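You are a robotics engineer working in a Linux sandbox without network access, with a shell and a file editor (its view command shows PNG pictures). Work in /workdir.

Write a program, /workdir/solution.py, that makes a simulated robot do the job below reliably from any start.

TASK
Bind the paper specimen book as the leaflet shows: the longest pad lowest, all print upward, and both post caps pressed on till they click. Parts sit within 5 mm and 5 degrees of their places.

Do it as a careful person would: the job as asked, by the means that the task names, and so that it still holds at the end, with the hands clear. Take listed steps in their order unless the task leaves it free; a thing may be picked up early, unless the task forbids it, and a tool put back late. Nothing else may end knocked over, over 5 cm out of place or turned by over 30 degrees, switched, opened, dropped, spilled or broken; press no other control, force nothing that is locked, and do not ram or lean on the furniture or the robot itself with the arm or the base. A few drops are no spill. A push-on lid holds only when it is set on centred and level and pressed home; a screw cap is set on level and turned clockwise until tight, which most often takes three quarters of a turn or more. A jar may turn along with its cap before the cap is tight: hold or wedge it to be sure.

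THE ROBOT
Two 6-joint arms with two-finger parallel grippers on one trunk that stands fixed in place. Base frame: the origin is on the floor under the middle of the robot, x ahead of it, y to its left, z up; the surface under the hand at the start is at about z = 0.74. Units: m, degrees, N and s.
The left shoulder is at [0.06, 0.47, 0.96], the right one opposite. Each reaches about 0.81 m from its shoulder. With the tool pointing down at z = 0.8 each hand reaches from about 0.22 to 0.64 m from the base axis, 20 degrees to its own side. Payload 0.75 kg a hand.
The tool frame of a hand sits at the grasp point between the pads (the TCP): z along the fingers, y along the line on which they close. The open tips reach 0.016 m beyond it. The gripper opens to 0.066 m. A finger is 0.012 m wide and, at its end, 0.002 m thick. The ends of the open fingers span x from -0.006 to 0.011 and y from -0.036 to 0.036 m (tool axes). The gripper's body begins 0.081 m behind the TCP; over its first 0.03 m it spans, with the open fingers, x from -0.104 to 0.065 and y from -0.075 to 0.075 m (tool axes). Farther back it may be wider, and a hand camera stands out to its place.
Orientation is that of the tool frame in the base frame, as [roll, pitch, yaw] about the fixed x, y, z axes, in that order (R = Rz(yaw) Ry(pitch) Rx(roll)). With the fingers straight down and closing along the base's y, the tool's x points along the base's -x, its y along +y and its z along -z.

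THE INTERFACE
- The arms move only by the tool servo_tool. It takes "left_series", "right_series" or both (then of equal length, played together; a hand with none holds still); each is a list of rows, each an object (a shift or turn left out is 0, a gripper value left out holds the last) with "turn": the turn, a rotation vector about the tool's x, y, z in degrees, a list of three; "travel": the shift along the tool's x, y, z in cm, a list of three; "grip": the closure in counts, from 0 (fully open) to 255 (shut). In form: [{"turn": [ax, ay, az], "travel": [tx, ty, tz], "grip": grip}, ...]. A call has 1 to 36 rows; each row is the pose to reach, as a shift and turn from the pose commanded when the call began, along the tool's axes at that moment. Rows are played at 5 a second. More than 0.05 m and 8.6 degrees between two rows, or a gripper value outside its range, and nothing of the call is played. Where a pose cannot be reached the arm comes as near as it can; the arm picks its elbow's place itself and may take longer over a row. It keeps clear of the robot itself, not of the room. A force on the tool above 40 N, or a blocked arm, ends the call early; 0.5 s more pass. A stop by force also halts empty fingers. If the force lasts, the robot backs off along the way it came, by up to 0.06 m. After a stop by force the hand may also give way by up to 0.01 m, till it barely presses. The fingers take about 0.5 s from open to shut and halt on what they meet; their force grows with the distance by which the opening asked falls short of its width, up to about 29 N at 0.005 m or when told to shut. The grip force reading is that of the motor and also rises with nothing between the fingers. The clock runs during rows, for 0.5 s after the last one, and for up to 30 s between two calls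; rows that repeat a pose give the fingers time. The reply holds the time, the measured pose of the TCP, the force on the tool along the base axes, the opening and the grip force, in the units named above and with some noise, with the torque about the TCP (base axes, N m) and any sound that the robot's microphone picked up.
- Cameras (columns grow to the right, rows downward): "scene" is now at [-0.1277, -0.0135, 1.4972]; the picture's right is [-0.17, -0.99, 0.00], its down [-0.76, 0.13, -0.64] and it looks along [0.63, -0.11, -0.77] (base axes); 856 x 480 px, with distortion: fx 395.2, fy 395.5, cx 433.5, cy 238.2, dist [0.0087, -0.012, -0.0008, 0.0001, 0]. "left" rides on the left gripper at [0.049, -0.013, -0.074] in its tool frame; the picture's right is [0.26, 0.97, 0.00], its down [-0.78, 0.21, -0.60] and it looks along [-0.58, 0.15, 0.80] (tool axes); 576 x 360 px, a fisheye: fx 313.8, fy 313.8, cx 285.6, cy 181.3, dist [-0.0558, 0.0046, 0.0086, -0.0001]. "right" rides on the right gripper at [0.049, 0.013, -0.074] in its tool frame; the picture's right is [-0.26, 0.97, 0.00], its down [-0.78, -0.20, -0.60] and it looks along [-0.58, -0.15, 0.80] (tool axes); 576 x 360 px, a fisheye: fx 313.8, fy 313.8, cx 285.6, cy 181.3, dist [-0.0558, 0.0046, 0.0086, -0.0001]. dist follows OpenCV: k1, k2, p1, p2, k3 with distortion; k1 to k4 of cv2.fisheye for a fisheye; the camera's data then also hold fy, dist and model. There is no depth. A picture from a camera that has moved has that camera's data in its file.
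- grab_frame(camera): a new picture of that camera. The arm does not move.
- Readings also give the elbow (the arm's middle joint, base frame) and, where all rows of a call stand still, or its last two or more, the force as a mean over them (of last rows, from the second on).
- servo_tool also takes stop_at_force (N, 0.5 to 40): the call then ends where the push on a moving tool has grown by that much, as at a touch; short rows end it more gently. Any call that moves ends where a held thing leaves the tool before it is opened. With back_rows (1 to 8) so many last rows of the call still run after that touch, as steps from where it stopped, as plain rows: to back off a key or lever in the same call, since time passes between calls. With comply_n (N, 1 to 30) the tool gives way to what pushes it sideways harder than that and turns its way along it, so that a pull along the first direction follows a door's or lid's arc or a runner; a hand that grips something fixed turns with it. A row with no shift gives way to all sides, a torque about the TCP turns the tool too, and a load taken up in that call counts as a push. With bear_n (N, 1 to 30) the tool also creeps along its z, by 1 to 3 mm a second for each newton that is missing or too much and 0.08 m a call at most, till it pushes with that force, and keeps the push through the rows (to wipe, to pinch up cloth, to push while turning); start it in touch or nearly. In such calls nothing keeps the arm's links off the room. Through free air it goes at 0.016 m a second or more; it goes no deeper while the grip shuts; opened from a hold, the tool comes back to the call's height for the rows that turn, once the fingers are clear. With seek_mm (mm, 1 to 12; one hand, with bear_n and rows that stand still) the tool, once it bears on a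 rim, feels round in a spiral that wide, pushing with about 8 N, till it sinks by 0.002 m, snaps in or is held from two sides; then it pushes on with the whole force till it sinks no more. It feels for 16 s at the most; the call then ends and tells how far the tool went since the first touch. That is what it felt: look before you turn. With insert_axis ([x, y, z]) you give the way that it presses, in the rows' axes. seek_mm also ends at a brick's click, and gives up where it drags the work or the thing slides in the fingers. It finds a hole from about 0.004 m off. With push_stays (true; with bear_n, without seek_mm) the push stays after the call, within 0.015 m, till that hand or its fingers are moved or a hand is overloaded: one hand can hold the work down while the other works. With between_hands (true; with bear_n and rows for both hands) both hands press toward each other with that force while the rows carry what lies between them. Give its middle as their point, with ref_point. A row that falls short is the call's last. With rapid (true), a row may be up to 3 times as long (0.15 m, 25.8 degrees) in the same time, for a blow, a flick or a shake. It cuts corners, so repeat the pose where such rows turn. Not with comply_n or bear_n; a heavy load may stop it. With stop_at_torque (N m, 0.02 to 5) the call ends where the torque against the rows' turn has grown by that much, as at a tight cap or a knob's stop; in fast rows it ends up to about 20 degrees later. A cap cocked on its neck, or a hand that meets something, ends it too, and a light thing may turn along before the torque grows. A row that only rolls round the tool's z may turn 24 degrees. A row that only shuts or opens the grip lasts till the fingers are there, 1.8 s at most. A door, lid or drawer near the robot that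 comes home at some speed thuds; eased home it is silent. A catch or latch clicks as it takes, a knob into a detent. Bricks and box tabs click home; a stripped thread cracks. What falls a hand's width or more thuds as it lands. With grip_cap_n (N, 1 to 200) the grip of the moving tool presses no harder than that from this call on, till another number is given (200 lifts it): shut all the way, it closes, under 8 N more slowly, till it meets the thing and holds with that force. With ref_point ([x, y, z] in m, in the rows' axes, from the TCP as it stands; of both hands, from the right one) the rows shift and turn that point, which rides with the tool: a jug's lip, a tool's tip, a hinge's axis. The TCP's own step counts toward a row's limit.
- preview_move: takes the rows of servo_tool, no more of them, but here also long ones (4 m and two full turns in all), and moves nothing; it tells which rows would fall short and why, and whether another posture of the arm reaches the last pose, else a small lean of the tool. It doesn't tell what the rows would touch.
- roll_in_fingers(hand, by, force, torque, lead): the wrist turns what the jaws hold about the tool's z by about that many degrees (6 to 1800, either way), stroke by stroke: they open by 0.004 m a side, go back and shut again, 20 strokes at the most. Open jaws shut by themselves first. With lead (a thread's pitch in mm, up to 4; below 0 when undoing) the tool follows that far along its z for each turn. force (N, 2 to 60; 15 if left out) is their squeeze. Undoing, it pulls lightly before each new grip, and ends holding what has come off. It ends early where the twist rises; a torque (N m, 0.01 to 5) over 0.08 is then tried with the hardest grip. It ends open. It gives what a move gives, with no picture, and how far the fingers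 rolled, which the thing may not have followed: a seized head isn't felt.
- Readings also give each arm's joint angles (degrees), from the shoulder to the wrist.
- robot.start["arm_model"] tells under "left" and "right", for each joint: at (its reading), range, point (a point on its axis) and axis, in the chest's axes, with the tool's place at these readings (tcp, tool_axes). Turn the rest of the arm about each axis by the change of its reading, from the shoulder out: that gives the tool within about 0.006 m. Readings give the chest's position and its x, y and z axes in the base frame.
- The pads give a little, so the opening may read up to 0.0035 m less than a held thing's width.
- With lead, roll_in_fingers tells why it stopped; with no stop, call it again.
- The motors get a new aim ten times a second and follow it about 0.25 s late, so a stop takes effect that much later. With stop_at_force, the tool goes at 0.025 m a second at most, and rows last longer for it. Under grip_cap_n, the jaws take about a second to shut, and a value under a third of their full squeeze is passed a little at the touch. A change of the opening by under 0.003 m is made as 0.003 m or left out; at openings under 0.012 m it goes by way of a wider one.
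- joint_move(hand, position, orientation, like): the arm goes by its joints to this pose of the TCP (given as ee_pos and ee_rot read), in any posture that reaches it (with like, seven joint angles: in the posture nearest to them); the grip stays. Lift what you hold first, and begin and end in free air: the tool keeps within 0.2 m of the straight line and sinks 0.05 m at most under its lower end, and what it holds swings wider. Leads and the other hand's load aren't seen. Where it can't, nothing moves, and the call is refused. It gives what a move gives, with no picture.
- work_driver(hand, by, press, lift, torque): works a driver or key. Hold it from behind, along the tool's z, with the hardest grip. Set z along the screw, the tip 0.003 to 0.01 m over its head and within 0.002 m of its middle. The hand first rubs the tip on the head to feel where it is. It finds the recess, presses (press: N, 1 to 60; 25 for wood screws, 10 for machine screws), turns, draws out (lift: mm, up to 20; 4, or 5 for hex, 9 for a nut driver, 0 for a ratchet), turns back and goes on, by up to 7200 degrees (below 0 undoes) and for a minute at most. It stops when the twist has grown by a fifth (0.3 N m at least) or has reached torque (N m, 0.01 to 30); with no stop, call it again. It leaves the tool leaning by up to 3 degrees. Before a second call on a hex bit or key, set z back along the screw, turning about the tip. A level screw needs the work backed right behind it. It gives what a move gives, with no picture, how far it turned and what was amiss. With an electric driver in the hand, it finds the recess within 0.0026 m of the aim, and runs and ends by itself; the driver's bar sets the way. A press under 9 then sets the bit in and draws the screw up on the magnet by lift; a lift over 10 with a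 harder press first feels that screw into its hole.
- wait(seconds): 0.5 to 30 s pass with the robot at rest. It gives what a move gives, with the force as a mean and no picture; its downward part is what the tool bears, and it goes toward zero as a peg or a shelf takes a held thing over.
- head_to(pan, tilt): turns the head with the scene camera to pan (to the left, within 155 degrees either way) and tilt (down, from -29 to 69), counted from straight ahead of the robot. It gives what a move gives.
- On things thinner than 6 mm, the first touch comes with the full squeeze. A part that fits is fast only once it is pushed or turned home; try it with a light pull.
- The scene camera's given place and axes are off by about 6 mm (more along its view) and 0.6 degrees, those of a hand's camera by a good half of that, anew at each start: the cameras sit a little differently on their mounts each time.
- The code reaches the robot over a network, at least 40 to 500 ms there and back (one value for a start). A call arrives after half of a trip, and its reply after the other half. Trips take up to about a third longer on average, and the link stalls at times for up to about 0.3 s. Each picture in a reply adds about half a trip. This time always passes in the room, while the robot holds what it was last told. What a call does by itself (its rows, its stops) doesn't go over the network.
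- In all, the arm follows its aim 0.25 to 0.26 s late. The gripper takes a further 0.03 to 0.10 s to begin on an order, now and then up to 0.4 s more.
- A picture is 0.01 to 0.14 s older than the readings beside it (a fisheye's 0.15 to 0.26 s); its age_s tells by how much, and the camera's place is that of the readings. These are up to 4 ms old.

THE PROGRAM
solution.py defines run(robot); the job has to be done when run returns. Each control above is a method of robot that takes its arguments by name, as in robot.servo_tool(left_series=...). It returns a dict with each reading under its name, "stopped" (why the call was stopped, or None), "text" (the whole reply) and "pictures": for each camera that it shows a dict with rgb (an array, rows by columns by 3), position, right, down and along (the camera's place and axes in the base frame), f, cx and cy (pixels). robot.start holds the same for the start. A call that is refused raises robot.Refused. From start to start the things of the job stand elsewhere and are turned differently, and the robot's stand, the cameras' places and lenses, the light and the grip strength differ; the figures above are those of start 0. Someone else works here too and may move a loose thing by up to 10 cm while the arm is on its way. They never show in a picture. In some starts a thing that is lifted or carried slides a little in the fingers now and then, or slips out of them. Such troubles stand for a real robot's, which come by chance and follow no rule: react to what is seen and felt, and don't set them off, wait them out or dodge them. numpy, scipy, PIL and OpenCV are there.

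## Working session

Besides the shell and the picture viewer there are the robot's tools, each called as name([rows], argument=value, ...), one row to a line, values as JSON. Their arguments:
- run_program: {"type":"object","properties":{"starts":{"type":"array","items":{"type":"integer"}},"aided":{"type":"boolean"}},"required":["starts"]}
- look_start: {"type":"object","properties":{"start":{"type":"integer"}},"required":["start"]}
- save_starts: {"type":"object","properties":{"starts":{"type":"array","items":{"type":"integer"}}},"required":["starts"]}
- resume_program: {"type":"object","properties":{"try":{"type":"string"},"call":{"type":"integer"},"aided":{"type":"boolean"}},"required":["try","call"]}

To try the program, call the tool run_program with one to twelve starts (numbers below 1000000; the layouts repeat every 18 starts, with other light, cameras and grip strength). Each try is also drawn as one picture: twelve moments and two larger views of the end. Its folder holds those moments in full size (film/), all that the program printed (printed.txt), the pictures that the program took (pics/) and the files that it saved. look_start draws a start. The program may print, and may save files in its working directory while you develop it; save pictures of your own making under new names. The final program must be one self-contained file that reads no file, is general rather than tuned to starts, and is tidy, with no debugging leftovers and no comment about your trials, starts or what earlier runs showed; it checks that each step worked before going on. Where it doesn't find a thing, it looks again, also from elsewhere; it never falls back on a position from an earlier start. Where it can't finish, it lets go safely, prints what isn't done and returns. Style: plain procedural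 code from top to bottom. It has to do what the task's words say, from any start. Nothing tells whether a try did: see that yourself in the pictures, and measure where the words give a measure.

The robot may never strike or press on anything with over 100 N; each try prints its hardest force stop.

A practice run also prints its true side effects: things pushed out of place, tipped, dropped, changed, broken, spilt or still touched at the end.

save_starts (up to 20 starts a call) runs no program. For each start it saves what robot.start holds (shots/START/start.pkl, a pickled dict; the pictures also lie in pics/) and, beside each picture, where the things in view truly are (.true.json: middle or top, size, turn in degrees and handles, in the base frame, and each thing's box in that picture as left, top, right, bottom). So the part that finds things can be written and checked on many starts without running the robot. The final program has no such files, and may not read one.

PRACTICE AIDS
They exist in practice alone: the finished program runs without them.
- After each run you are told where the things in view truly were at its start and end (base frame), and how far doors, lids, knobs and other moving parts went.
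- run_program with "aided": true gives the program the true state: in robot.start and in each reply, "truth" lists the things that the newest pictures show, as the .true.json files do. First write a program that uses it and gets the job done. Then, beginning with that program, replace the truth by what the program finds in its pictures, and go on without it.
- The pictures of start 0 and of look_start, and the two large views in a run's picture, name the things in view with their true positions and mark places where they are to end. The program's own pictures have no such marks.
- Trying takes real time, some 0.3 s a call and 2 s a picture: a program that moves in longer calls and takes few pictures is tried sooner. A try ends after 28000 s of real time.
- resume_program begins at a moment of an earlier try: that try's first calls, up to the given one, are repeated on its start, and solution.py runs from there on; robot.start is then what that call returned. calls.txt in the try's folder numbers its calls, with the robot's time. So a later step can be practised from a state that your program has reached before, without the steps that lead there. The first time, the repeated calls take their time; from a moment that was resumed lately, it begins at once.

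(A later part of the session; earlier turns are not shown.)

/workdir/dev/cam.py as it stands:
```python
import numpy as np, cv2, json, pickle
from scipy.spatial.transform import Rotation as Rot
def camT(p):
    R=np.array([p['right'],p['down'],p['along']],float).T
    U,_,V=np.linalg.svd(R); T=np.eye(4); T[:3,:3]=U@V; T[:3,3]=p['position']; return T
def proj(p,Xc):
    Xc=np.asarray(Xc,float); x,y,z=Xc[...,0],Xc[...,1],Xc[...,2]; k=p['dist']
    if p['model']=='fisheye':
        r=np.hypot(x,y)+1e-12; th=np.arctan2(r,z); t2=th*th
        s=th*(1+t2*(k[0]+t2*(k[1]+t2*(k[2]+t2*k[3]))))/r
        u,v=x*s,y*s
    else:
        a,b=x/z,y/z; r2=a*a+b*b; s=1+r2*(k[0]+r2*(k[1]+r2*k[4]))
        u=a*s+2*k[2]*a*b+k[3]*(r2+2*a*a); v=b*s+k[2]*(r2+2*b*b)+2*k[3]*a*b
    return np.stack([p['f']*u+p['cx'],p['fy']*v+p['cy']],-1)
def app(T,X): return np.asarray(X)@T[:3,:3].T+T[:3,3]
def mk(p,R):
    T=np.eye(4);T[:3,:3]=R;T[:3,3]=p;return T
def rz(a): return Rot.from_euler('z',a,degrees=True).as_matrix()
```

```bash
cd /workdir; cat > dev/col.py <<'EOF'
import sys; sys.path.insert(0,'dev')
from cam import *
np.set_printoptions(precision=2,suppress=True,linewidth=200)
res={}
for s in range(18):
    d=pickle.load(open(f'shots/{s}/start.pkl','rb')); p=d['pictures']['scene']; Ti=np.linalg.inv(camT(p))
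    tr=json.load(open(f'shots/{s}/pics/000_scene.true.json'))['things']
    im=p['rgb'].astype(np.float32)
    def samp(X):
        u=proj(p,app(Ti,X)).astype(np.float32); return cv2.remap(im,u[None,:,0],u[None,:,1],cv2.INTER_LINEAR)[0]
    c=np.array([t['centre'] for t in tr if 'pad' in t['name']]); 
    g=np.random.default_rng(0).uniform(c.min(0),c.max(0),(3000,3)); g[:,2]=0.74
    tab=np.median(samp(g),0); print(s,'table',tab,end=' | ')
    for t in tr:
        if 'leaf' in t['name'] or 'rest' in t['name']: continue
        l,w,h=t['size']; z=t['foot_top_z'][1] if t['name']!='back board' else 0.743
        T=mk([*t['centre'][:2],z],rz(t['yaw']))
        X=np.random.default_rng(0).uniform(-1,1,(200,3))*[l*.25,w*.2,0]
        v=np.log(np.median(samp(app(T,X)),0)/tab)
        res.setdefault(t['name'],[]).append([v[0]-v[1],v[2]-v[1],v.mean()])
print()
for k,v in res.items():
    v=np.array(v); m=np.median(v,0); ok=np.abs(v-m)[:,2]<0.4; print(k,m,v[ok].min(0),v[ok].max(0),ok.sum())
EOF
python3 dev/col.py
```

```text
0 table [118.12 123.99 117.45] | 1 table [143.43 161.19 172.69] | 2 table [125.   133.85 130.6 ] | 3 table [129.15 137.34 141.27] | 4 table [118.35 118.34 111.62] | 5 table [92.91 95.84 89.26] | 6 table [131.38 135.25 129.89] | 7 table [149.98 148.47 137.88] | 8 table [125.69 138.74 138.44] | 9 table [133.4  139.3  135.58] | 10 table [122.76 133.4  132.09] | 11 table [102.36 111.31 109.43] | 12 table [115.09 129.4  132.  ] | 13 table [110.25 109.   104.27] | 14 table [121.58 127.75 123.62] | 15 table [124.79 132.88 121.55] | 16 table [139.92 142.59 135.66] | 17 table [121.38 123.44 112.27] | 
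back board [-0.19  0.26 -0.1 ] [-0.21  0.19 -0.14] [-0.16  0.31 -0.05] 18
green paper pad [-0.11 -0.14  0.34] [-0.15 -0.19  0.26] [-0.09 -0.12  0.42] 18
pink paper pad [0.21 0.09 0.49] [0.16 0.03 0.39] [0.26 0.12 0.58] 18
blue paper pad [-0.08  0.12  0.43] [-0.11  0.07  0.33] [-0.05  0.16  0.54] 17
yellow paper pad [ 0.08 -0.37  0.43] [ 0.05 -0.52  0.37] [ 0.11 -0.25  0.56] 18
orange paper pad [ 0.24 -0.34  0.33] [ 0.19 -0.48  0.24] [ 0.28 -0.2   0.37] 18
white paper pad [0.05 0.01 0.55] [ 0.02 -0.04  0.44] [0.08 0.05 0.72] 17
front cover [-0.06  0.16 -0.06] [-0.16  0.05 -0.15] [-0.01  0.27  0.1 ] 18
spine bar [ 0.69 -0.05 -0.03] [-0.   -0.09 -0.24] [ 0.91 -0.01  0.03] 18
post cap [ 0.02 -0.01  0.05] [-0.01 -0.04 -0.21] [0.07 0.03 0.45] 33
```

```bash
cd /workdir; cat > dev/vis.py <<'EOF'
import sys; sys.path.insert(0,'dev')
from cam import *
W=0.056; TZ=0.74
DIM={'back board':(0.204,0.003,0.014),'green paper pad':(0.2,0.008,0.012),'pink paper pad':(0.181,0.008,0.012),'blue paper pad':(0.162,0.008,0.012),
'yellow paper pad':(0.143,0.008,0.012),'orange paper pad':(0.124,0.008,0.012),'white paper pad':(0.105,0.008,0.012),'front cover':(0.086,0.003,0.012),'spine bar':(0.024,0.008,0.012)}
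HY=0.018; HR=0.003
def rim(name,holes=True,step=0.003):
    L,t,e=DIM[name]; P=[];N=[];K=[]
    for x,n,k in((-e,-1,0),(L-e,1,1)):
        for y in np.arange(-W/2+0.003,W/2-0.0029,step): P.append([x,y,t]);N.append([n,0,0]);K.append(k)
    for s in(-1,1):
        for x in np.arange(-e+0.003,L-e-0.0029,step): P.append([x,s*W/2,t]);N.append([0,s,0]);K.append(2+(s>0))
        if holes and name!='back board':
            for a in np.arange(12)*np.pi/6:
                c=np.array([np.cos(a),np.sin(a),0]);P.append(np.array([0,s*HY,t])+HR*c);N.append(-c);K.append(4+(s>0))
    return np.array(P),np.array(N,float),np.array(K)
def samp(im,u):
    u=u.astype(np.float32); sh=u.shape[:-1]; u=u.reshape(-1,sh[-1],2)
    return cv2.remap(im,u[...,0],u[...,1],cv2.INTER_LINEAR,borderMode=cv2.BORDER_REPLICATE).reshape(*sh,-1)
def inpic(p,u,m=3):
    h,w=p['rgb'].shape[:2]; return (u[...,0]>m)&(u[...,0]<w-1-m)&(u[...,1]>m)&(u[...,1]<h-1-m)
def edges(p,im,Tco,name,reach,free,holes=True):
    P,N,K=rim(name,holes and reach<=3); L,t,e=DIM[name]
    X=app(Tco,P); u=proj(p,X); Tn=np.cross([0,0,1],N)
    tg=proj(p,app(Tco,P+1e-4*Tn))-u; sc=np.linalg.norm(tg,axis=1)*10; n=np.stack([tg[:,1],-tg[:,0]],1); n/=np.linalg.norm(n,axis=1)[:,None]
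    o=proj(p,app(Tco,P+1e-4*N))-u; n*=np.sign((o*n).sum(1))[:,None]; nsc=(o*n).sum(1)*10
    ok=(X[:,2]>0.02)&inpic(p,u)&((K<4)|(nsc>1.0))
    g=np.stack(np.meshgrid(np.linspace(-e+0.004,L-e-0.004,20),np.linspace(-0.022,0.022,6),[t]),-1).reshape(-1,3)
    Xg=app(Tco,g); ug=proj(p,Xg); vg=(Xg[:,2]>0.02)&inpic(p,ug); vg[vg]=samp(free,ug[None,vg])[0,:,0]>0.9 if vg.any() else []
    if vg.sum()<6 or ok.sum()<5: return None
    col=np.median(samp(im,ug[None,vg])[0],0)
    P,u,n,K,sc=P[ok],u[ok],n[ok],K[ok],sc[ok]
    s=np.arange(-reach-3,reach+3.01,0.5); uu=u[:,None]+s[None,:,None]*n[:,None]
    pr=samp(im,uu); fr=(samp(free,uu)[...,0]>0.99)&inpic(p,uu,1)
    d=np.linalg.norm(pr-col,axis=2)
    gr=np.zeros_like(d); gr[:,1:-1]=np.linalg.norm(pr[:,2:]-pr[:,:-2],axis=2)
    i=np.arange(6,len(s)-6)
    score=np.minimum(gr[:,i],25+0.1*gr[:,i])*np.exp(-(np.minimum(d[:,i-3],d[:,i-4])/22)**2)*(d[:,i+3]>d[:,i-3]+6)*fr[:,i+4]*fr[:,i-4]*(gr[:,i]>=gr[:,i-1])*(gr[:,i]>=gr[:,i+1])*np.exp(-0.5*(s[i]/reach)**2)
    b=i[score.argmax(1)]; r=np.arange(len(b)); good=score.max(1)>4
    w=np.stack([gr[r,b+k] for k in(-2,-1,0,1,2)],1); w=np.maximum(w-0.5*w[:,2:3],0); off=s[b]+(w*np.array([-1,-.5,0,.5,1])).sum(1)/(w.sum(1)+1e-9)
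    return dict(P=P[good],u=(u+off[:,None]*n)[good],n=n[good],K=K[good],w=np.minimum(1,sc[good]),name=name)
def dproj(p,X):
    u=proj(p,X); return u,np.stack([(proj(p,X+1e-6*e)-u)/1e-6 for e in np.eye(3)],-1)
def bump(T,d):
    return mk(T[:3,3]+d[:3],Rot.from_rotvec(d[3:]).as_matrix()@T[:3,:3])
def terms(p,Twc,Two,m):
    Xw=app(Two,m['P']); Xc=app(np.linalg.inv(Twc),Xw); u,J=dproj(p,Xc)
    r=((m['u']-u)*m['n']).sum(1); a=np.einsum('ni,nij->nj',m['n'],J)@Twc[:3,:3].T
    Jo=np.hstack([a,np.cross(Xw-Two[:3,3],a)]); Jc=-np.hstack([a,np.cross(Xw-Twc[:3,3],a)])
    return r,Jc,Jo
def truth_poses(things):
    out={}
    for t in things:
        if t['name'] in DIM:
            L,th,e=DIM[t['name']]; R=rz(t['yaw'])
            out[t['name']]=mk(np.array([*t['centre'][:2],t['foot_top_z'][0]])-R[:,0]*(L/2-e),R)
    return out
def prep(p):
    im=cv2.GaussianBlur(p['rgb'].astype(np.float32),(0,0),0.6)
    dark=(cv2.GaussianBlur(im,(0,0),1).max(2)<75).astype(np.uint8)
    dark=cv2.dilate(cv2.morphologyEx(dark,cv2.MORPH_OPEN,np.ones((7,7))),np.ones((7,7)))
    return im,(1-dark).astype(np.float32)
def bundle(pics,Tc,To,reaches=(20,20,12,8,4,3,2,2),osig=(0.0004,0.005),verbose=False):
    names=list(To); T0=dict(To); To=dict(To); Tc=list(Tc); Tc0=list(Tc); pre=[prep(p) for p in pics]; n=len(pics)
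    for reach in reaches:
        M=[[m for m in (edges(p,pre[i][0],np.linalg.inv(Tc[i])@To[k],k,reach,pre[i][1]) for k in names) if m is not None and len(m['P'])>3] for i,p in enumerate(pics)]
        for it in range(4):
            Nn=6*n+3*len(names); H=np.zeros((Nn,Nn)); g=np.zeros(Nn); rs=[]
            for i,p in enumerate(pics):
                ri=[]
                for m in M[i]:
                    r,Jc,Jo=terms(p,Tc[i],To[m['name']],m); c=max(0.4,reach/5); w=m['w']/(1+(r/c)**2)/c**2
                    J=np.hstack([Jc,Jo[:,[0,1,5]]]); j=6*n+3*names.index(m['name']); ix=np.r_[6*i:6*i+6,j:j+3]
                    H[np.ix_(ix,ix)]+=J.T@(J*w[:,None]); g[ix]+=J.T@(w*r); ri.append(r); m['r']=r
                rs.append(np.concatenate(ri) if ri else np.zeros(1))
                wp=1/np.array([.01]*3+[.06]*3)**2; e=np.r_[Tc0[i][:3,3]-Tc[i][:3,3],Rot.from_matrix(Tc0[i][:3,:3]@Tc[i][:3,:3].T).as_rotvec()]
                ix=np.arange(6*i,6*i+6); H[ix,ix]+=wp; g[ix]+=wp*e
            for k,nm in enumerate(names):
                wp=1/np.array([osig[0],osig[0],osig[1]])**2*(100 if reach>5 else 1); e=np.r_[(T0[nm]-To[nm])[:2,3],Rot.from_matrix(T0[nm][:3,:3]@To[nm][:3,:3].T).as_rotvec()[2]]
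                ix=np.arange(6*n+3*k,6*n+3*k+3); H[ix,ix]+=wp; g[ix]+=wp*e
            d=np.linalg.solve(H,g)
            Tc=[bump(Tc[i],d[6*i:6*i+6]) for i in range(n)]
            for k,nm in enumerate(names):
                x=d[6*n+3*k:6*n+3*k+3]; To[nm]=bump(To[nm],np.array([x[0],x[1],0,0,0,x[2]]))
    return Tc,To,M,rs
def draw(p,Twc,To,M,s=2):
    im=cv2.resize(p['rgb'][...,::-1],None,fx=s,fy=s,interpolation=cv2.INTER_CUBIC)
    for k,T in To.items():
        X=app(np.linalg.inv(Twc)@T,rim(k)[0]); 
        for u in proj(p,X[X[:,2]>0.02]): cv2.circle(im,tuple(np.round((u+.5)*s-.5).astype(int)),1,(0,0,255),-1)
    for m in M:
        for u in m['u']: cv2.circle(im,tuple(np.round((u+.5)*s-.5).astype(int)),1,(0,255,0),-1)
    return im
EOF
cat > dev/an2.py <<'EOF'
from vis import *
np.set_printoptions(precision=2,suppress=True,linewidth=200)
D=pickle.load(open('runs/004_start0/log1.pkl','rb'))
E=[e for e in D['log'] if 'pic' in e and e['tag']!='rand']
To=truth_poses(D['start']['truth'])
def toolT(r,h): return mk(r[h+'_ee_pos'],Rot.from_euler('xyz',r[h+'_ee_rot'],degrees=True).as_matrix())
Tt=[toolT(e['r'],'right') for e in E]; Tr=[camT(e['pic']) for e in E]
C=mk([0,0,0],rz(4))
Tc0=[t@C@np.linalg.inv(t)@c for t,c in zip(Tt,Tr)]
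Tc,To2,M,rs=bundle([e['pic'] for e in E],Tc0,To)
cv2.imwrite('v.png',draw(E[0]['pic'],Tc[0],To2,M[0]))
for i,e in enumerate(E):
    T=Tc[i]@np.linalg.inv(Tr[i])@Tt[i]
    print(e['tag'],(Tt[i][:3,3]-[.42,-.27,.86])*1000,'err',(T[:3,3]-Tt[i][:3,3])*1000,Rot.from_matrix(T[:3,:3]@Tt[i][:3,:3].T).as_rotvec(degrees=True),len(rs[i]),round(np.median(np.abs(rs[i])),2))
for nm in To:
    print(nm,[round(np.median(np.concatenate([[0]]+[m['r'][m['K']==k] for Mi in M for m in Mi if m['name']==nm])),2) for k in range(6)])
EOF
time python3 dev/an2.py | sed 's/np.float64//g'
```

```text
 [ 3.8 -0.7  5.7] err [ 0.54  0.44 -0.55] [ 2.16  1.49 -6.11] 638 0.17
ax0 [ 3.4 -1.   4.1] err [ 0.72  0.51 -0.89] [ 2.14  1.48 -6.1 ] 612 0.11
ax0 [ 3.8 -0.7  2.5] err [ 0.7   0.52 -0.72] [ 2.12  1.47 -6.09] 611 0.11
ax0 [9.5 0.1 2.6] err [ 1.06  0.43 -0.73] [ 2.17  1.5  -6.05] 623 0.13
ax0 [14.   0.4  1.9] err [ 1.36  0.38 -0.86] [ 2.21  1.49 -6.01] 618 0.12
ax0 [12.5 -0.3  1.2] err [ 1.53  0.32 -0.67] [ 2.21  1.48 -6.03] 612 0.13
ax0 [ 7.6 -1.8 -3.7] err [ 0.71  0.46 -0.59] [ 2.1   1.43 -6.1 ] 611 0.11
ax0 [-0.3 -1.7 -8.1] err [ 0.6   0.45 -0.62] [ 2.03  1.37 -6.16] 633 0.11
ax0 [-4.2 -1.8 -7.7] err [ 0.56  0.46 -0.69] [ 2.01  1.34 -6.19] 674 0.12
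ax0 [-9.3 -1.9 -7.4] err [ 0.85  0.42 -0.96] [ 1.98  1.34 -6.22] 687 0.12
ax0 [-14.5  -1.6  -7.7] err [ 0.15  0.54 -0.73] [ 1.97  1.34 -6.22] 693 0.11
ax0 [-13.2  -1.3  -6.7] err [ 0.32  0.42 -0.6 ] [ 1.98  1.32 -6.23] 691 0.12
ax0 [-6.3 -1.  -1.2] err [ 0.21  0.51 -0.58] [ 2.04  1.41 -6.18] 677 0.11
ax0 [-0.7 -0.1  2.7] err [ 0.64  0.46 -0.38] [ 2.1   1.45 -6.11] 615 0.12
ax1 [-0.7 -0.1  2.7] err [ 0.61  0.47 -0.36] [ 2.1   1.45 -6.11] 614 0.13
ax1 [0.3 3.5 2.6] err [ 0.63  0.47 -0.41] [ 2.1   1.49 -6.1 ] 620 0.14
ax1 [0.5 8.3 2.9] err [ 0.41  0.3  -0.62] [ 2.1   1.5  -6.08] 612 0.15
ax1 [ 0.2 12.3  3.4] err [ 0.92 -0.06 -0.37] [ 2.1   1.48 -6.06] 631 0.12
ax1 [ 1.3 11.5  3.5] err [ 0.62  0.48 -0.57] [ 2.11  1.55 -6.07] 617 0.12
ax1 [0.4 6.3 0.2] err [ 0.65  0.47 -0.58] [ 2.06  1.48 -6.11] 617 0.12
ax1 [ 0.7  1.  -1.7] err [ 0.62  0.37 -0.73] [ 2.08  1.43 -6.13] 618 0.12
ax1 [-0.8 -4.3 -5.3] err [ 0.41  0.46 -0.84] [ 2.06  1.35 -6.16] 639 0.12
ax1 [-0.5 -9.5 -6.9] err [ 0.42  0.34 -0.52] [ 2.04  1.32 -6.19] 672 0.11
ax1 [ -0.3 -14.   -7.1] err [ 0.59  0.43 -0.58] [ 2.06  1.3  -6.19] 680 0.11
ax1 [ -0.6 -13.3  -6.9] err [ 0.35  0.57 -0.46] [ 2.05  1.29 -6.21] 677 0.11
ax1 [-1.5 -7.5 -5.7] err [ 0.07  0.15 -0.73] [ 2.04  1.38 -6.17] 675 0.11
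ax1 [-1.1 -2.3 -3.2] err [ 0.65  0.44 -0.75] [ 2.06  1.4  -6.15] 642 0.12
ax2 [-1.1 -2.3 -3.2] err [ 0.67  0.45 -0.71] [ 2.06  1.41 -6.15] 641 0.11
ax2 [-1.8 -2.2 -1.6] err [ 0.48  0.37 -0.66] [ 2.06  1.38 -6.12] 671 0.12
ax2 [-2.9 -2.9 -0.1] err [ 0.4   0.65 -0.79] [ 2.03  1.36 -6.12] 676 0.12
ax2 [-2.6 -2.6  3.4] err [ 0.34  0.63 -0.59] [ 2.04  1.37 -6.07] 678 0.12
ax2 [-1.2 -1.9  3.3] err [ 0.17  0.61 -0.66] [ 2.05  1.39 -6.09] 677 0.16
ax2 [ 0.9 -0.8  3.2] err [ 0.79  0.6  -0.72] [ 2.09  1.44 -6.11] 642 0.12
ax2 [2.3 0.1 2.4] err [ 0.83  0.16 -0.55] [ 2.12  1.46 -6.08] 625 0.15
ax2 [3.2 0.7 1.3] err [ 0.8   0.31 -0.46] [ 2.14  1.48 -6.1 ] 623 0.12
ax2 [ 3.7  0.7 -4.8] err [ 0.83  0.17 -0.67] [ 2.12  1.46 -6.14] 612 0.12
ax2 [ 3.4  0.6 -7.9] err [ 0.63  0.11 -0.54] [ 2.08  1.45 -6.17] 611 0.12
ax2 [ 2.6  0.2 -8.1] err [ 0.75  0.03 -0.58] [ 2.11  1.41 -6.18] 602 0.12
ax2 [ 0.  -1.2 -8.2] err [ 0.62  0.39 -0.86] [ 2.08  1.38 -6.18] 634 0.12
ax2 [-1.2 -1.9 -7.4] err [ 0.48  0.27 -0.73] [ 2.04  1.37 -6.17] 641 0.11
yaw [-1.2 -1.9 -7.4] err [ 0.48  0.27 -0.73] [ 2.04  1.37 -6.17] 637 0.12
yaw [-1.7 -1.2 -7.3] err [ 0.5   0.58 -0.76] [ 2.04  1.38 -6.16] 679 0.11
yaw [-1.8 -1.3 -7.5] err [ 0.43  0.52 -0.62] [ 2.04  1.39 -6.18] 690 0.1
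yaw [-1.  -1.5 -7.6] err [ 0.32  0.41 -0.85] [ 2.07  1.38 -6.2 ] 690 0.12
yaw [-2.  -2.2 -7.3] err [ 0.48  0.61 -0.66] [ 2.04  1.36 -6.17] 693 0.12
yaw [-1.2 -1.6 -7.3] err [ 0.36  0.27 -0.54] [ 2.04  1.38 -6.19] 670 0.11
yaw [-1.7 -1.7 -6.7] err [ 0.39  0.36 -0.68] [ 2.04  1.35 -6.16] 661 0.11
yaw [-1.  -1.1 -6.6] err [ 0.54  0.38 -0.83] [ 2.05  1.37 -6.19] 628 0.12
yaw [-1.1 -1.6 -6.6] err [ 0.65  0.46 -0.6 ] [ 2.05  1.37 -6.17] 638 0.11
yaw [-0.8 -0.9 -6.6] err [ 0.53  0.23 -0.52] [ 2.01  1.37 -6.17] 639 0.13
yaw [-1.  -1.4 -6.6] err [ 0.38  0.23 -0.58] [ 2.01  1.36 -6.18] 630 0.13
yaw [-0.7 -1.1 -6.6] err [ 1.15  0.57 -0.6 ] [ 2.11  1.28 -6.25] 637 0.12
yaw [-0.9 -0.9 -6.6] err [ 0.59  0.24 -0.68] [ 2.02  1.4  -6.16] 629 0.12
back board [(0.08), (0.18), (-0.08), (-0.19), (0.0), (0.0)]
green paper pad [(0.0), (0.0), (0.0), (0.0), (0.0), (0.0)]
pink paper pad [(-0.27), (-0.79), (0.1), (0.09), (0.0), (0.0)]
blue paper pad [(-2.14), (-0.02), (0.06), (0.31), (-1.68), (0.0)]
yellow paper pad [(-0.05), (-0.36), (0.1), (0.09), (0.0), (0.0)]
orange paper pad [(-0.06), (-0.03), (0.11), (0.01), (0.0), (0.0)]
white paper pad [(0.01), (0.0), (0.89), (0.09), (0.86), (0.67)]
front cover [(-0.03), (-0.03), (0.0), (0.01), (0.0), (0.0)]
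spine bar [(-0.34), (-0.11), (0.1), (0.12), (0.36), (0.51)]
real	0m11.342s
user	0m8.567s
sys	0m0.419s
```

View /workdir/v.png

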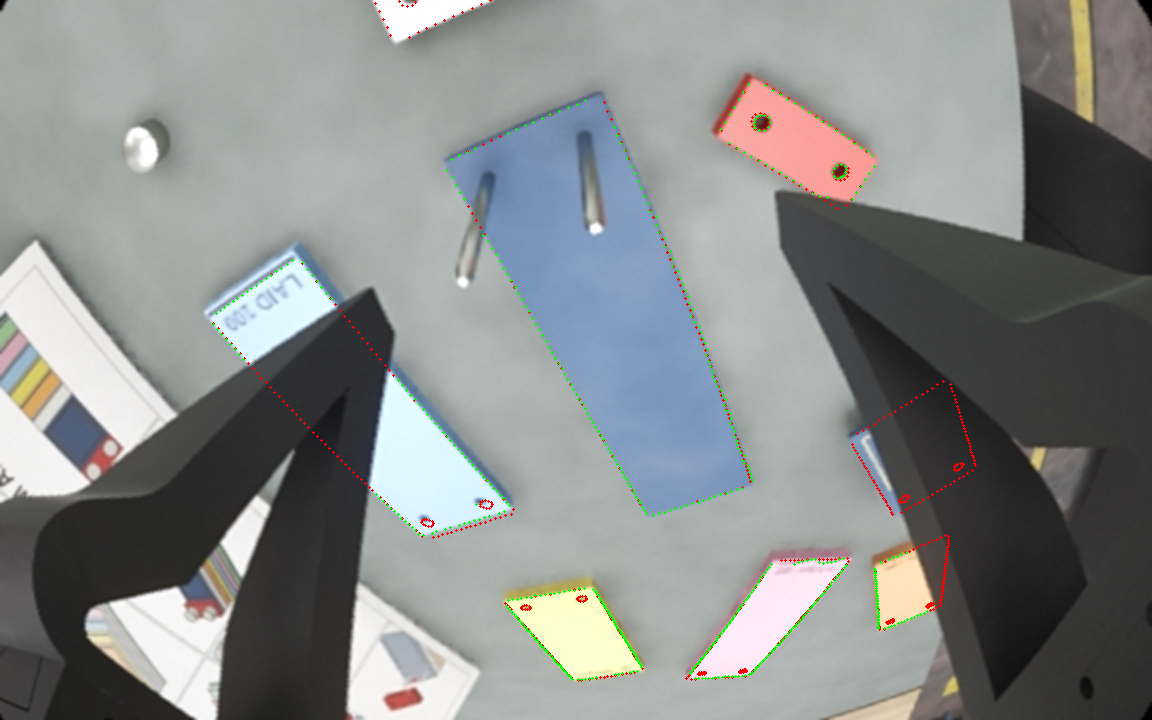

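```bash
cd /workdir; cat > dev/mot.py <<'EOF'
import pickle
from types import SimpleNamespace as Record
import cv2
import numpy as np
np.set_printoptions(precision=2, suppress=True, linewidth=200)
UPPER, FORE, HAND = 0.3058, 0.300, 0.200
DEG = np.pi / 180

def rot(v):
    return cv2.Rodrigues(np.asarray(v, float))[0]
def rotvec(R):
    from scipy.spatial.transform import Rotation
    return Rotation.from_matrix(R[:3, :3]).as_rotvec()
def rot_y(a):
    c, s = np.cos(a), np.sin(a); return np.array([[c, 0, s], [0, 1, 0], [-s, 0, c]])
def rot_z(a):
    c, s = np.cos(a), np.sin(a); return np.array([[c, -s, 0], [s, c, 0], [0, 0, 1]])
def pose(p=(0, 0, 0), R=np.eye(3)):
    T = np.eye(4); T[:3, :3] = R; T[:3, 3] = p; return T
inv = np.linalg.inv
def down(yaw, pitch=0.0):
    return rot_z(yaw) @ rot_y(np.pi - pitch)
def fk(arm, q):
    A = rot_z(q[0]); F = A @ rot_y(q[1] + q[2]); R = F @ rot_z(q[3]) @ rot_y(q[4]) @ rot_z(q[5])
    return pose(arm.shoulder + UPPER * (A @ rot_y(q[1]))[:, 2] + FORE * F[:, 2] + HAND * R[:, 2], R)
def ik(arm, T):
    w = T[:3, 3] - HAND * T[:3, 2] - arm.shoulder
    d = min(np.linalg.norm(w), UPPER + FORE - 1e-6)
    bend = np.arccos((d * d - UPPER ** 2 - FORE ** 2) / (2 * UPPER * FORE))
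    lift = np.arctan2(np.hypot(w[0], w[1]), w[2]) - np.arctan2(FORE * np.sin(bend), UPPER + FORE * np.cos(bend))
    az = np.arctan2(w[1], w[0])
    M = (rot_z(az) @ rot_y(lift + bend)).T @ T[:3, :3]
    return np.array([az, lift, bend, np.arctan2(M[1, 2], M[0, 2]), np.arccos(np.clip(M[2, 2], -1, 1)), np.arctan2(M[2, 1], -M[2, 0])])
def read_pose(r, side):
    a = np.array(r[side + '_ee_rot']) * DEG
    return pose(r[side + '_ee_pos'], rot_z(a[2]) @ rot_y(a[1]) @ rot([a[0], 0, 0]))
def new_arm(robot, side):
    arm = Record(robot=robot, side=side, shoulder=np.array([0.06, 0.47 if side == 'left' else -0.47, 0.96]))
    take(arm, robot.start); arm.cmd = arm.T.copy(); return arm
def take(arm, r):
    arm.r = r; arm.T = read_pose(r, arm.side); arm.q = ik(arm, arm.T)
def jmove(arm, T):
    from scipy.spatial.transform import Rotation
    r = arm.robot.joint_move(hand=arm.side, position=list(map(float, T[:3, 3])), orientation=list(map(float, Rotation.from_matrix(T[:3, :3]).as_euler('xyz', degrees=True))))
    take(arm, r); arm.cmd = T.copy(); return r
def play(arm, poses, grip=None, **kw):
    while poses:
        rows = []; base = inv(arm.cmd)
        for T in poses[:36]:
            D = base @ T; v = rotvec(D) / DEG
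            if np.linalg.norm(v) > 150: break
            rows.append(dict(turn=v.tolist(), travel=(100 * D[:3, 3]).tolist()))
            if grip is not None: rows[-1]['grip'] = grip
        r = arm.robot.servo_tool(**{arm.side + '_series': rows}, **kw)
        take(arm, r); arm.cmd = poses[len(rows) - 1]; poses = poses[len(rows):]
        if r['stopped']: print('STOP', r['stopped']); arm.cmd = arm.T.copy(); break
    return r
def path(arm, T0, T1, step=0.04, turn=7.5):
    q0, q1 = ik(arm, T0), ik(arm, T1)
    Rs = [fk(arm, q0 + (q1 - q0) * s)[:3, :3] for s in np.linspace(0, 1, 13)]
    ang = max(np.linalg.norm(rotvec(a.T @ b)) for a, b in zip(Rs, Rs[1:])) * 12 / DEG
    n = int(max(1, np.ceil(np.linalg.norm(T1[:3, 3] - T0[:3, 3]) / step), np.ceil(ang / turn)))
    return [pose(T0[:3, 3] + (T1[:3, 3] - T0[:3, 3]) * s, fk(arm, q0 + (q1 - q0) * s)[:3, :3]) for s in np.arange(1, n + 1) / n]
def go(arm, T, hold=2, step=0.04, **kw):
    P = path(arm, arm.cmd, T, step)
    return play(arm, P + [T] * hold, **kw)
EOF
cat dev/mot.py > solution.py; cat >> solution.py <<'EOF'

def run(robot):
    log = []
    arms = [new_arm(robot, s) for s in ('left', 'right')]
    park = lambda a: pose([0.28, np.sign(a.shoulder[1]) * 0.55, 1.05], down(0))
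    for a in arms:
        go(a, park(a)); r = jmove(a, park(a)); print(r['text'][:100], (a.T - a.cmd)[:3, 3] * 1000, r['clock'])
    scenes = []
    for pan, tilt in ((0, 50), (20, 50), (-20, 50)):
        r = robot.head_to(pan=pan, tilt=tilt); print(r.keys())
        scenes.append(robot.grab_frame(camera='scene'))
    things = [t for t in scenes[0]['truth'] if 'pad' in t['name'] or 'board' in t['name']]
    rng = np.random.default_rng(1)
    for a in arms:
        n = 0
        while n < 26:
            t = things[rng.integers(len(things))]
            yaw = rng.uniform(-np.pi, np.pi)
            p = np.array([*t['centre'][:2], rng.uniform(0.87, 0.93)]) - rng.uniform(0, 0.1) * np.array([np.cos(yaw), np.sin(yaw), 0])
            T = pose(p, down(yaw, rng.choice([0, 0, 15, -15]) * DEG)); q = ik(a, T)
            if q[2] < 25 * DEG or abs(q[5]) > 165 * DEG or p[0] > 0.56 or p[0] < 0.27 or q[2] > 150 * DEG: continue
            n += 1
            q0 = a.q
            go(a, T, hold=5)
            e = dict(h=a.side, T=a.T, q=a.q, qc=ik(a, T), q0=q0, r={k: v for k, v in a.r.items() if k not in ('truth', 'text')})
            e['pic'] = robot.grab_frame(camera=a.side)['pictures'][a.side]
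            log.append(e)
        go(a, park(a))
    pickle.dump(dict(log=log, start=robot.start, scenes=scenes), open('log2.pkl', 'wb'))
EOF
```

```text
(no output)
```

run_program(starts=[0,7,13], aided=true)

```text
start 0: the program ran to its end; ended at 274 s after 130 calls; force stops 0; side effects: none; picture: runs/005_start0/film.png
truly, at the start (base frame, m): back board middle [0.436, -0.169, 0.775], turned 92.0 degrees; green paper pad middle [0.309, -0.407, 0.744], turned -83.0 degrees; pink paper pad middle [0.423, 0.098, 0.744], turned -119.0 degrees; blue paper pad middle [0.553, -0.182, 0.744], turned -85.0 degrees; yellow paper pad middle [0.541, 0.052, 0.744], turned 86.0 degrees; orange paper pad middle [0.305, 0.114, 0.744], turned -86.0 degrees; white paper pad middle [0.434, -0.365, 0.744], turned -91.0 degrees; front cover middle [0.315, -0.061, 0.753], turned -72.0 degrees; spine bar middle [0.354, -0.234, 0.744], turned -137.0 degrees; post cap middle [0.423, -0.446, 0.746], turned -64.0 degrees; post cap middle [0.567, -0.332, 0.746], turned -6.0 degrees; specimen book leaflet middle [0.744, -0.121, 0.873], turned -87.0 degrees
truly, at the end (base frame, m): back board middle [0.436, -0.169, 0.775], turned 92.0 degrees; green paper pad middle [0.309, -0.407, 0.744], turned -83.0 degrees; pink paper pad middle [0.423, 0.098, 0.744], turned -119.0 degrees; blue paper pad middle [0.553, -0.182, 0.744], turned -85.0 degrees; yellow paper pad middle [0.541, 0.052, 0.744], turned 86.0 degrees; orange paper pad middle [0.305, 0.114, 0.744], turned -86.0 degrees; white paper pad middle [0.434, -0.365, 0.744], turned -91.0 degrees; front cover middle [0.315, -0.061, 0.753], turned -72.0 degrees; spine bar middle [0.354, -0.234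, 0.744], turned -137.0 degrees; post cap middle [0.423, -0.446, 0.746], turned -64.0 degrees; post cap middle [0.567, -0.332, 0.746], turned -6.0 degrees; orange tier card middle [0.426, 0.855, 0.793], turned -90.0 degrees; red tier card middle [0.474, 0.855, 0.804], turned -90.0 degrees
clock: 4.7
left_ee_pos: [0.2782, 0.5497, 1.0473]
left_ee_rot: [-179.6, -0.4, -179.9]
left_contact_fo [-1.8 -0.3 -2.7] 4.7
clock: 7.9
left_ee_pos: [0.2782, 0.5497, 1.0473]
left_ee_rot: [-179.6, -0.4, -179.9]
left_contact_fo [ 0.6 -0.2 -2.6] 7.9
dict_keys(['stopped', 'text', 'clock', 'left_ee_pos', 'left_ee_rot', 'left_contact_force', 'left_wrist_torque', 'left_opening', 'left_finger_force', 'left_joint angles', 'left_elbow', 'right_ee_pos', 'right_ee_rot', 'right_contact_force', 'right_wrist_torque', 'right_opening', 'right_finger_force', 'right_joint angles', 'right_elbow', 'chest position', 'chest axes', 'head pan, tilt', 'truth', 'pictures'])
dict_keys(['stopped', 'text', 'clock', 'left_ee_pos', 'left_ee_rot', 'left_contact_force', 'left_wrist_torque', 'left_opening', 'left_finger_force', 'left_joint angles', 'left_elbow', 'right_ee_pos', 'right_ee_rot', 'right_contact_force', 'right_wrist_torque', 'right_opening', 'right_finger_force', 'right_joint angles', 'right_elbow', 'chest position', 'chest axes', 'head pan, tilt', 'truth', 'pictures'])
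dict_keys(['stopped', 'text', 'clock', 'left_ee_pos', 'left_ee_rot', 'left_contact_force', 'left_wrist_torque', 'left_opening', 'left_finger_force', 'left_joint angles', 'left_elbow', 'right_ee_pos', 'right_ee_rot', 'right_contact_force', 'right_wrist_torque', 'right_opening', 'right_finger_force', 'right_joint angles', 'right_elbow', 'chest position', 'chest axes', 'head pan, tilt', 'truth', 'pictures'])

start 7: the program ran to its end; ended at 307 s after 132 calls; force stops 0; side effects: none; picture: runs/005_start7/film.png
truly, at the start (base frame, m): back board middle [0.488, 0.106, 0.775], turned -86.0 degrees; green paper pad middle [0.336, -0.174, 0.744], turned -89.0 degrees; pink paper pad middle [0.485, 0.328, 0.744], turned 82.0 degrees; blue paper pad middle [0.43, -0.256, 0.744], turned -90.0 degrees; yellow paper pad middle [0.597, 0.258, 0.744], turned -83.0 degrees; orange paper pad middle [0.335, 0.361, 0.744], turned -50.0 degrees; white paper pad middle [0.46, -0.075, 0.744], turned -23.0 degrees; front cover middle [0.326, 0.143, 0.753], turned -113.0 degrees; spine bar middle [0.331, -0.011, 0.744], turned -110.0 degrees; post cap middle [0.575, 0.125, 0.746], turned 91.0 degrees; post cap middle [0.425, 0.132, 0.746], turned -29.0 degrees
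truly, at the end (base frame, m): back board middle [0.475, 0.079, 0.775], turned -86.0 degrees; green paper pad middle [0.336, -0.174, 0.744], turned -89.0 degrees; pink paper pad middle [0.485, 0.328, 0.744], turned 82.0 degrees; blue paper pad middle [0.43, -0.256, 0.744], turned -90.0 degrees; yellow paper pad middle [0.597, 0.258, 0.744], turned -83.0 degrees; orange paper pad middle [0.335, 0.361, 0.744], turned -50.0 degrees; white paper pad middle [0.46, -0.075, 0.744], turned -23.0 degrees; front cover middle [0.326, 0.143, 0.753], turned -113.0 degrees; spine bar middle [0.331, -0.011, 0.744], turned -110.0 degrees; post cap middle [0.575, 0.125, 0.746], turned 91.0 degrees; post cap middle [0.425, 0.132, 0.746], turned -29.0 degrees
clock: 4.2
left_ee_pos: [0.2805, 0.5503, 1.0463]
left_ee_rot: [-179.4, -0.6, -180.0]
left_contact_fo [ 0.5  0.3 -3.7] 4.2
clock: 9.2
left_ee_pos: [0.2805, 0.5504, 1.0463]
left_ee_rot: [-179.4, -0.6, -180.0]
left_contact_fo [-2.3  0.7 -4. ] 9.2
dict_keys(['stopped', 'text', 'clock', 'left_ee_pos', 'left_ee_rot', 'left_contact_force', 'left_wrist_torque', 'left_opening', 'left_finger_force', 'left_joint angles', 'left_elbow', 'right_ee_pos', 'right_ee_rot', 'right_contact_force', 'right_wrist_torque', 'right_opening', 'right_finger_force', 'right_joint angles', 'right_elbow', 'chest position', 'chest axes', 'head pan, tilt', 'truth', 'pictures'])
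dict_keys(['stopped', 'text', 'clock', 'left_ee_pos', 'left_ee_rot', 'left_contact_force', 'left_wrist_torque', 'left_opening', 'left_finger_force', 'left_joint angles', 'left_elbow', 'right_ee_pos', 'right_ee_rot', 'right_contact_force', 'right_wrist_torque', 'right_opening', 'right_finger_force', 'right_joint angles', 'right_elbow', 'chest position', 'chest axes', 'head pan, tilt', 'truth', 'pictures'])
dict_keys(['stopped', 'text', 'clock', 'left_ee_pos', 'left_ee_rot', 'left_contact_force', 'left_wrist_torque', 'left_opening', 'left_finger_force', 'left_joint angles', 'left_elbow', 'right_ee_pos', 'right_ee_rot', 'right_contact_force', 'right_wrist_torque', 'right_opening', 'right_finger_force', 'right_joint angles', 'right_elbow', 'chest position', 'chest axes', 'head pan, tilt', 'truth', 'pictures'])

start 13: the program ran to its end; ended at 264 s after 130 calls; force stops 0; side effects: none; picture: runs/005_start13/film.png
truly, at the start (base frame, m): back board middle [0.492, 0.145, 0.775], turned -87.0 degrees; green paper pad middle [0.349, -0.209, 0.744], turned -91.0 degrees; pink paper pad middle [0.432, 0.37, 0.744], turned -93.0 degrees; blue paper pad middle [0.657, -0.201, 0.744], turned 171.0 degrees; yellow paper pad middle [0.546, 0.374, 0.744], turned 58.0 degrees; orange paper pad middle [0.314, 0.374, 0.744], turned -79.0 degrees; white paper pad middle [0.465, -0.063, 0.744], turned -105.0 degrees; front cover middle [0.337, 0.143, 0.753], turned -90.0 degrees; spine bar middle [0.592, 0.058, 0.744], turned -55.0 degrees; post cap middle [0.545, -0.058, 0.746], turned -13.0 degrees; post cap middle [0.311, 0.22, 0.746], turned -123.0 degrees; specimen book leaflet middle [0.761, 0.204, 0.873], turned -95.0 degrees
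truly, at the end (base frame, m): back board middle [0.492, 0.145, 0.775], turned -87.0 degrees; green paper pad middle [0.349, -0.209, 0.744], turned -91.0 degrees; pink paper pad middle [0.432, 0.37, 0.744], turned -93.0 degrees; blue paper pad middle [0.657, -0.201, 0.744], turned 171.0 degrees; yellow paper pad middle [0.546, 0.374, 0.744], turned 58.0 degrees; orange paper pad middle [0.314, 0.374, 0.744], turned -79.0 degrees; white paper pad middle [0.465, -0.063, 0.744], turned -105.0 degrees; front cover middle [0.337, 0.143, 0.753], turned -90.0 degrees; spine bar middle [0.592, 0.058, 0.744], turned -55.0 degrees; post cap middle [0.545, -0.058, 0.746], turned -13.0 degrees; post cap middle [0.311, 0.22, 0.746], turned -123.0 degrees
clock: 3.1
left_ee_pos: [0.2816, 0.5507, 1.047]
left_ee_rot: [-179.6, -0.4, -179.8]
left_contact_for [ 1.6  0.7 -3. ] 3.1
clock: 7.7
left_ee_pos: [0.2816, 0.5507, 1.047]
left_ee_rot: [-179.6, -0.4, -179.8]
left_contact_for [-2.3  0.2 -3.5] 7.7
dict_keys(['stopped', 'text', 'clock', 'left_ee_pos', 'left_ee_rot', 'left_contact_force', 'left_wrist_torque', 'left_opening', 'left_finger_force', 'left_joint angles', 'left_elbow', 'right_ee_pos', 'right_ee_rot', 'right_contact_force', 'right_wrist_torque', 'right_opening', 'right_finger_force', 'right_joint angles', 'right_elbow', 'chest position', 'chest axes', 'head pan, tilt', 'truth', 'pictures'])
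dict_keys(['stopped', 'text', 'clock', 'left_ee_pos', 'left_ee_rot', 'left_contact_force', 'left_wrist_torque', 'left_opening', 'left_finger_force', 'left_joint angles', 'left_elbow', 'right_ee_pos', 'right_ee_rot', 'right_contact_force', 'right_wrist_torque', 'right_opening', 'right_finger_force', 'right_joint angles', 'right_elbow', 'chest position', 'chest axes', 'head pan, tilt', 'truth', 'pictures'])
dict_keys(['stopped', 'text', 'clock', 'left_ee_pos', 'left_ee_rot', 'left_contact_force', 'left_wrist_torque', 'left_opening', 'left_finger_force', 'left_joint angles', 'left_elbow', 'right_ee_pos', 'right_ee_rot', 'right_contact_force', 'right_wrist_torque', 'right_opening', 'right_finger_force', 'right_joint angles', 'right_elbow', 'chest position', 'chest axes', 'head pan, tilt', 'truth', 'pictures'])
```

```bash
cd /workdir; cat > dev/an3.py <<'EOF'
from vis import *
np.set_printoptions(precision=2,suppress=True,linewidth=200)
import itertools
def score(p,im,Twc,To):
    # crude colour contrast score
    sc=0
    for k,T in To.items():
        L,t,e=DIM[k]; g=np.stack(np.meshgrid(np.linspace(-e+0.004,L-e-0.004,12),np.linspace(-0.024,0.024,5),[t]),-1).reshape(-1,3)
        X=app(np.linalg.inv(Twc)@T,g); u=proj(p,X); ok=(X[:,2]>0.02)&inpic(p,u)
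        if ok.any(): sc+=samp(im,u[None,ok]).sum()
    return sc
out={}
for s in (0,7,13):
    D=pickle.load(open(f'runs/005_start{s}/log2.pkl','rb'))
    To=truth_poses(D['scenes'][0]['truth']+D['scenes'][1]['truth'])
    if s==7: del To['back board']
    for h in ('left','right'):
        E=[e for e in D['log'] if e['h']==h]
        ee=np.degrees([e['qc']-e['q'] for e in E]); sg=np.sign([e['qc']-e['q0'] for e in E])
        print(s,h,'lag+',np.array([np.median(ee[sg[:,j]>0,j]) for j in range(6)]),'lag-',np.array([np.median(ee[sg[:,j]<0,j]) for j in range(6)]))
        ims=[]
        for e in E:
            im=e['pic']['rgb'].astype(np.float32)+5; l=np.log(im); med=np.median(l[im.max(2)>80],0); l-=med
            ims.append(cv2.GaussianBlur((((np.abs(l-l.mean(2,keepdims=True)).max(2)>0.08)|(l.mean(2)>0.3))&(im.max(2)>80)).astype(np.float32),(0,0),3))
        def cams(v): return [e['T']@mk([0,0,0],Rot.from_rotvec(v,degrees=True).as_matrix())@np.linalg.inv(e['T'])@camT(e['pic']) for e in E]
        best=max(np.arange(-8,8.1,1),key=lambda z:sum(score(e['pic'],im,T,To) for e,im,T in zip(E,ims,cams([0,0,z]))))
        Tc0=[]
        for e,im in zip(E,ims):
            c=[e['T']@mk([0,0,0],Rot.from_rotvec([x,y,best+z],degrees=True).as_matrix())@np.linalg.inv(e['T'])@camT(e['pic']) for x in (-4,-2,0,2,4) for y in (-4,-2,0,2,4) for z in(-2,0,2)]
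            Tc0.append(max(c,key=lambda T:score(e['pic'],im,T,To)))
        Tc,To2,M,rs=bundle([e['pic'] for e in E],Tc0,To,reaches=(20,12,8,4,3,2,2))
        for e,T,r in zip(E,Tc,rs): e['Tc']=T; e['n']=len(r); e['res']=np.median(np.abs(r))
        out[s,h]=dict(E=E,To=To2)
        print('  z',best,[(e['n'],round(float(e['res']),2)) for e in E if e['n']<200 or e['res']>0.2])
pickle.dump(out,open('cal.pkl','wb'))
EOF
time python3 dev/an3.py
```

```text
0 left lag+ [ 0.18 -0.31  0.14  0.03  0.11  0.2 ] lag- [-0.16 -2.61 -0.64 -0.13 -0.29 -0.16]
  z 1.0 [(233, 0.3), (238, 0.52), (292, 0.2), (291, 0.36), (377, 0.22), (371, 0.24), (232, 0.3)]
0 right lag+ [ 0.16 -0.33 -0.    0.14  0.16  0.26] lag- [-0.2  -1.74 -0.7  -0.16 -0.04 -0.4 ]
  z 5.0 [(182, 0.08), (412, 0.31), (527, 0.23), (133, 0.04), (267, 0.25), (190, 0.07), (272, 0.23), (563, 0.22), (306, 0.2)]
7 left lag+ [ 0.19 -0.21  0.15  0.1   0.3   0.13] lag- [-0.13 -2.53 -0.88 -0.17 -0.26 -0.11]
  z 1.0 [(204, 0.28), (209, 0.24), (278, 0.21), (281, 0.37), (249, 0.25), (298, 0.22), (200, 0.32)]
7 right lag+ [ 0.12 -0.18  0.2   0.06  0.24  0.31] lag- [-0.16 -2.16 -0.75 -0.06 -0.36 -0.33]
  z -4.0 [(328, 0.2), (387, 0.23), (800, 0.23), (426, 0.23), (397, 0.21), (326, 0.23)]
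13 left lag+ [ 0.12 -0.25  0.08  0.11  0.2   0.23] lag- [-0.12 -2.11 -0.75 -0.02 -0.06 -0.18]
  z 4.0 [(348, 0.2), (290, 0.3), (318, 0.21), (346, 0.24), (351, 0.25), (281, 0.24), (530, 0.22), (265, 0.22), (227, 0.32), (348, 0.22), (502, 0.25), (473, 0.23), (192, 0.12), (221, 0.55), (632, 0.24), (309, 0.28), (252, 0.29)]
13 right lag+ [ 0.14 -0.13  0.06  0.11  0.3   0.21] lag- [-0.12 -2.07 -0.76 -0.12 -0.09 -0.23]
  z 1.0 [(183, 0.15), (272, 0.23), (134, 0.16), (192, 0.08), (101, 0.07), (122, 0.11), (189, 0.14), (216, 0.23), (157, 0.16), (156, 0.07), (521, 0.22), (241, 0.22), (255, 0.2)]
real	0m31.440s
user	0m29.222s
sys	0m0.721s
```

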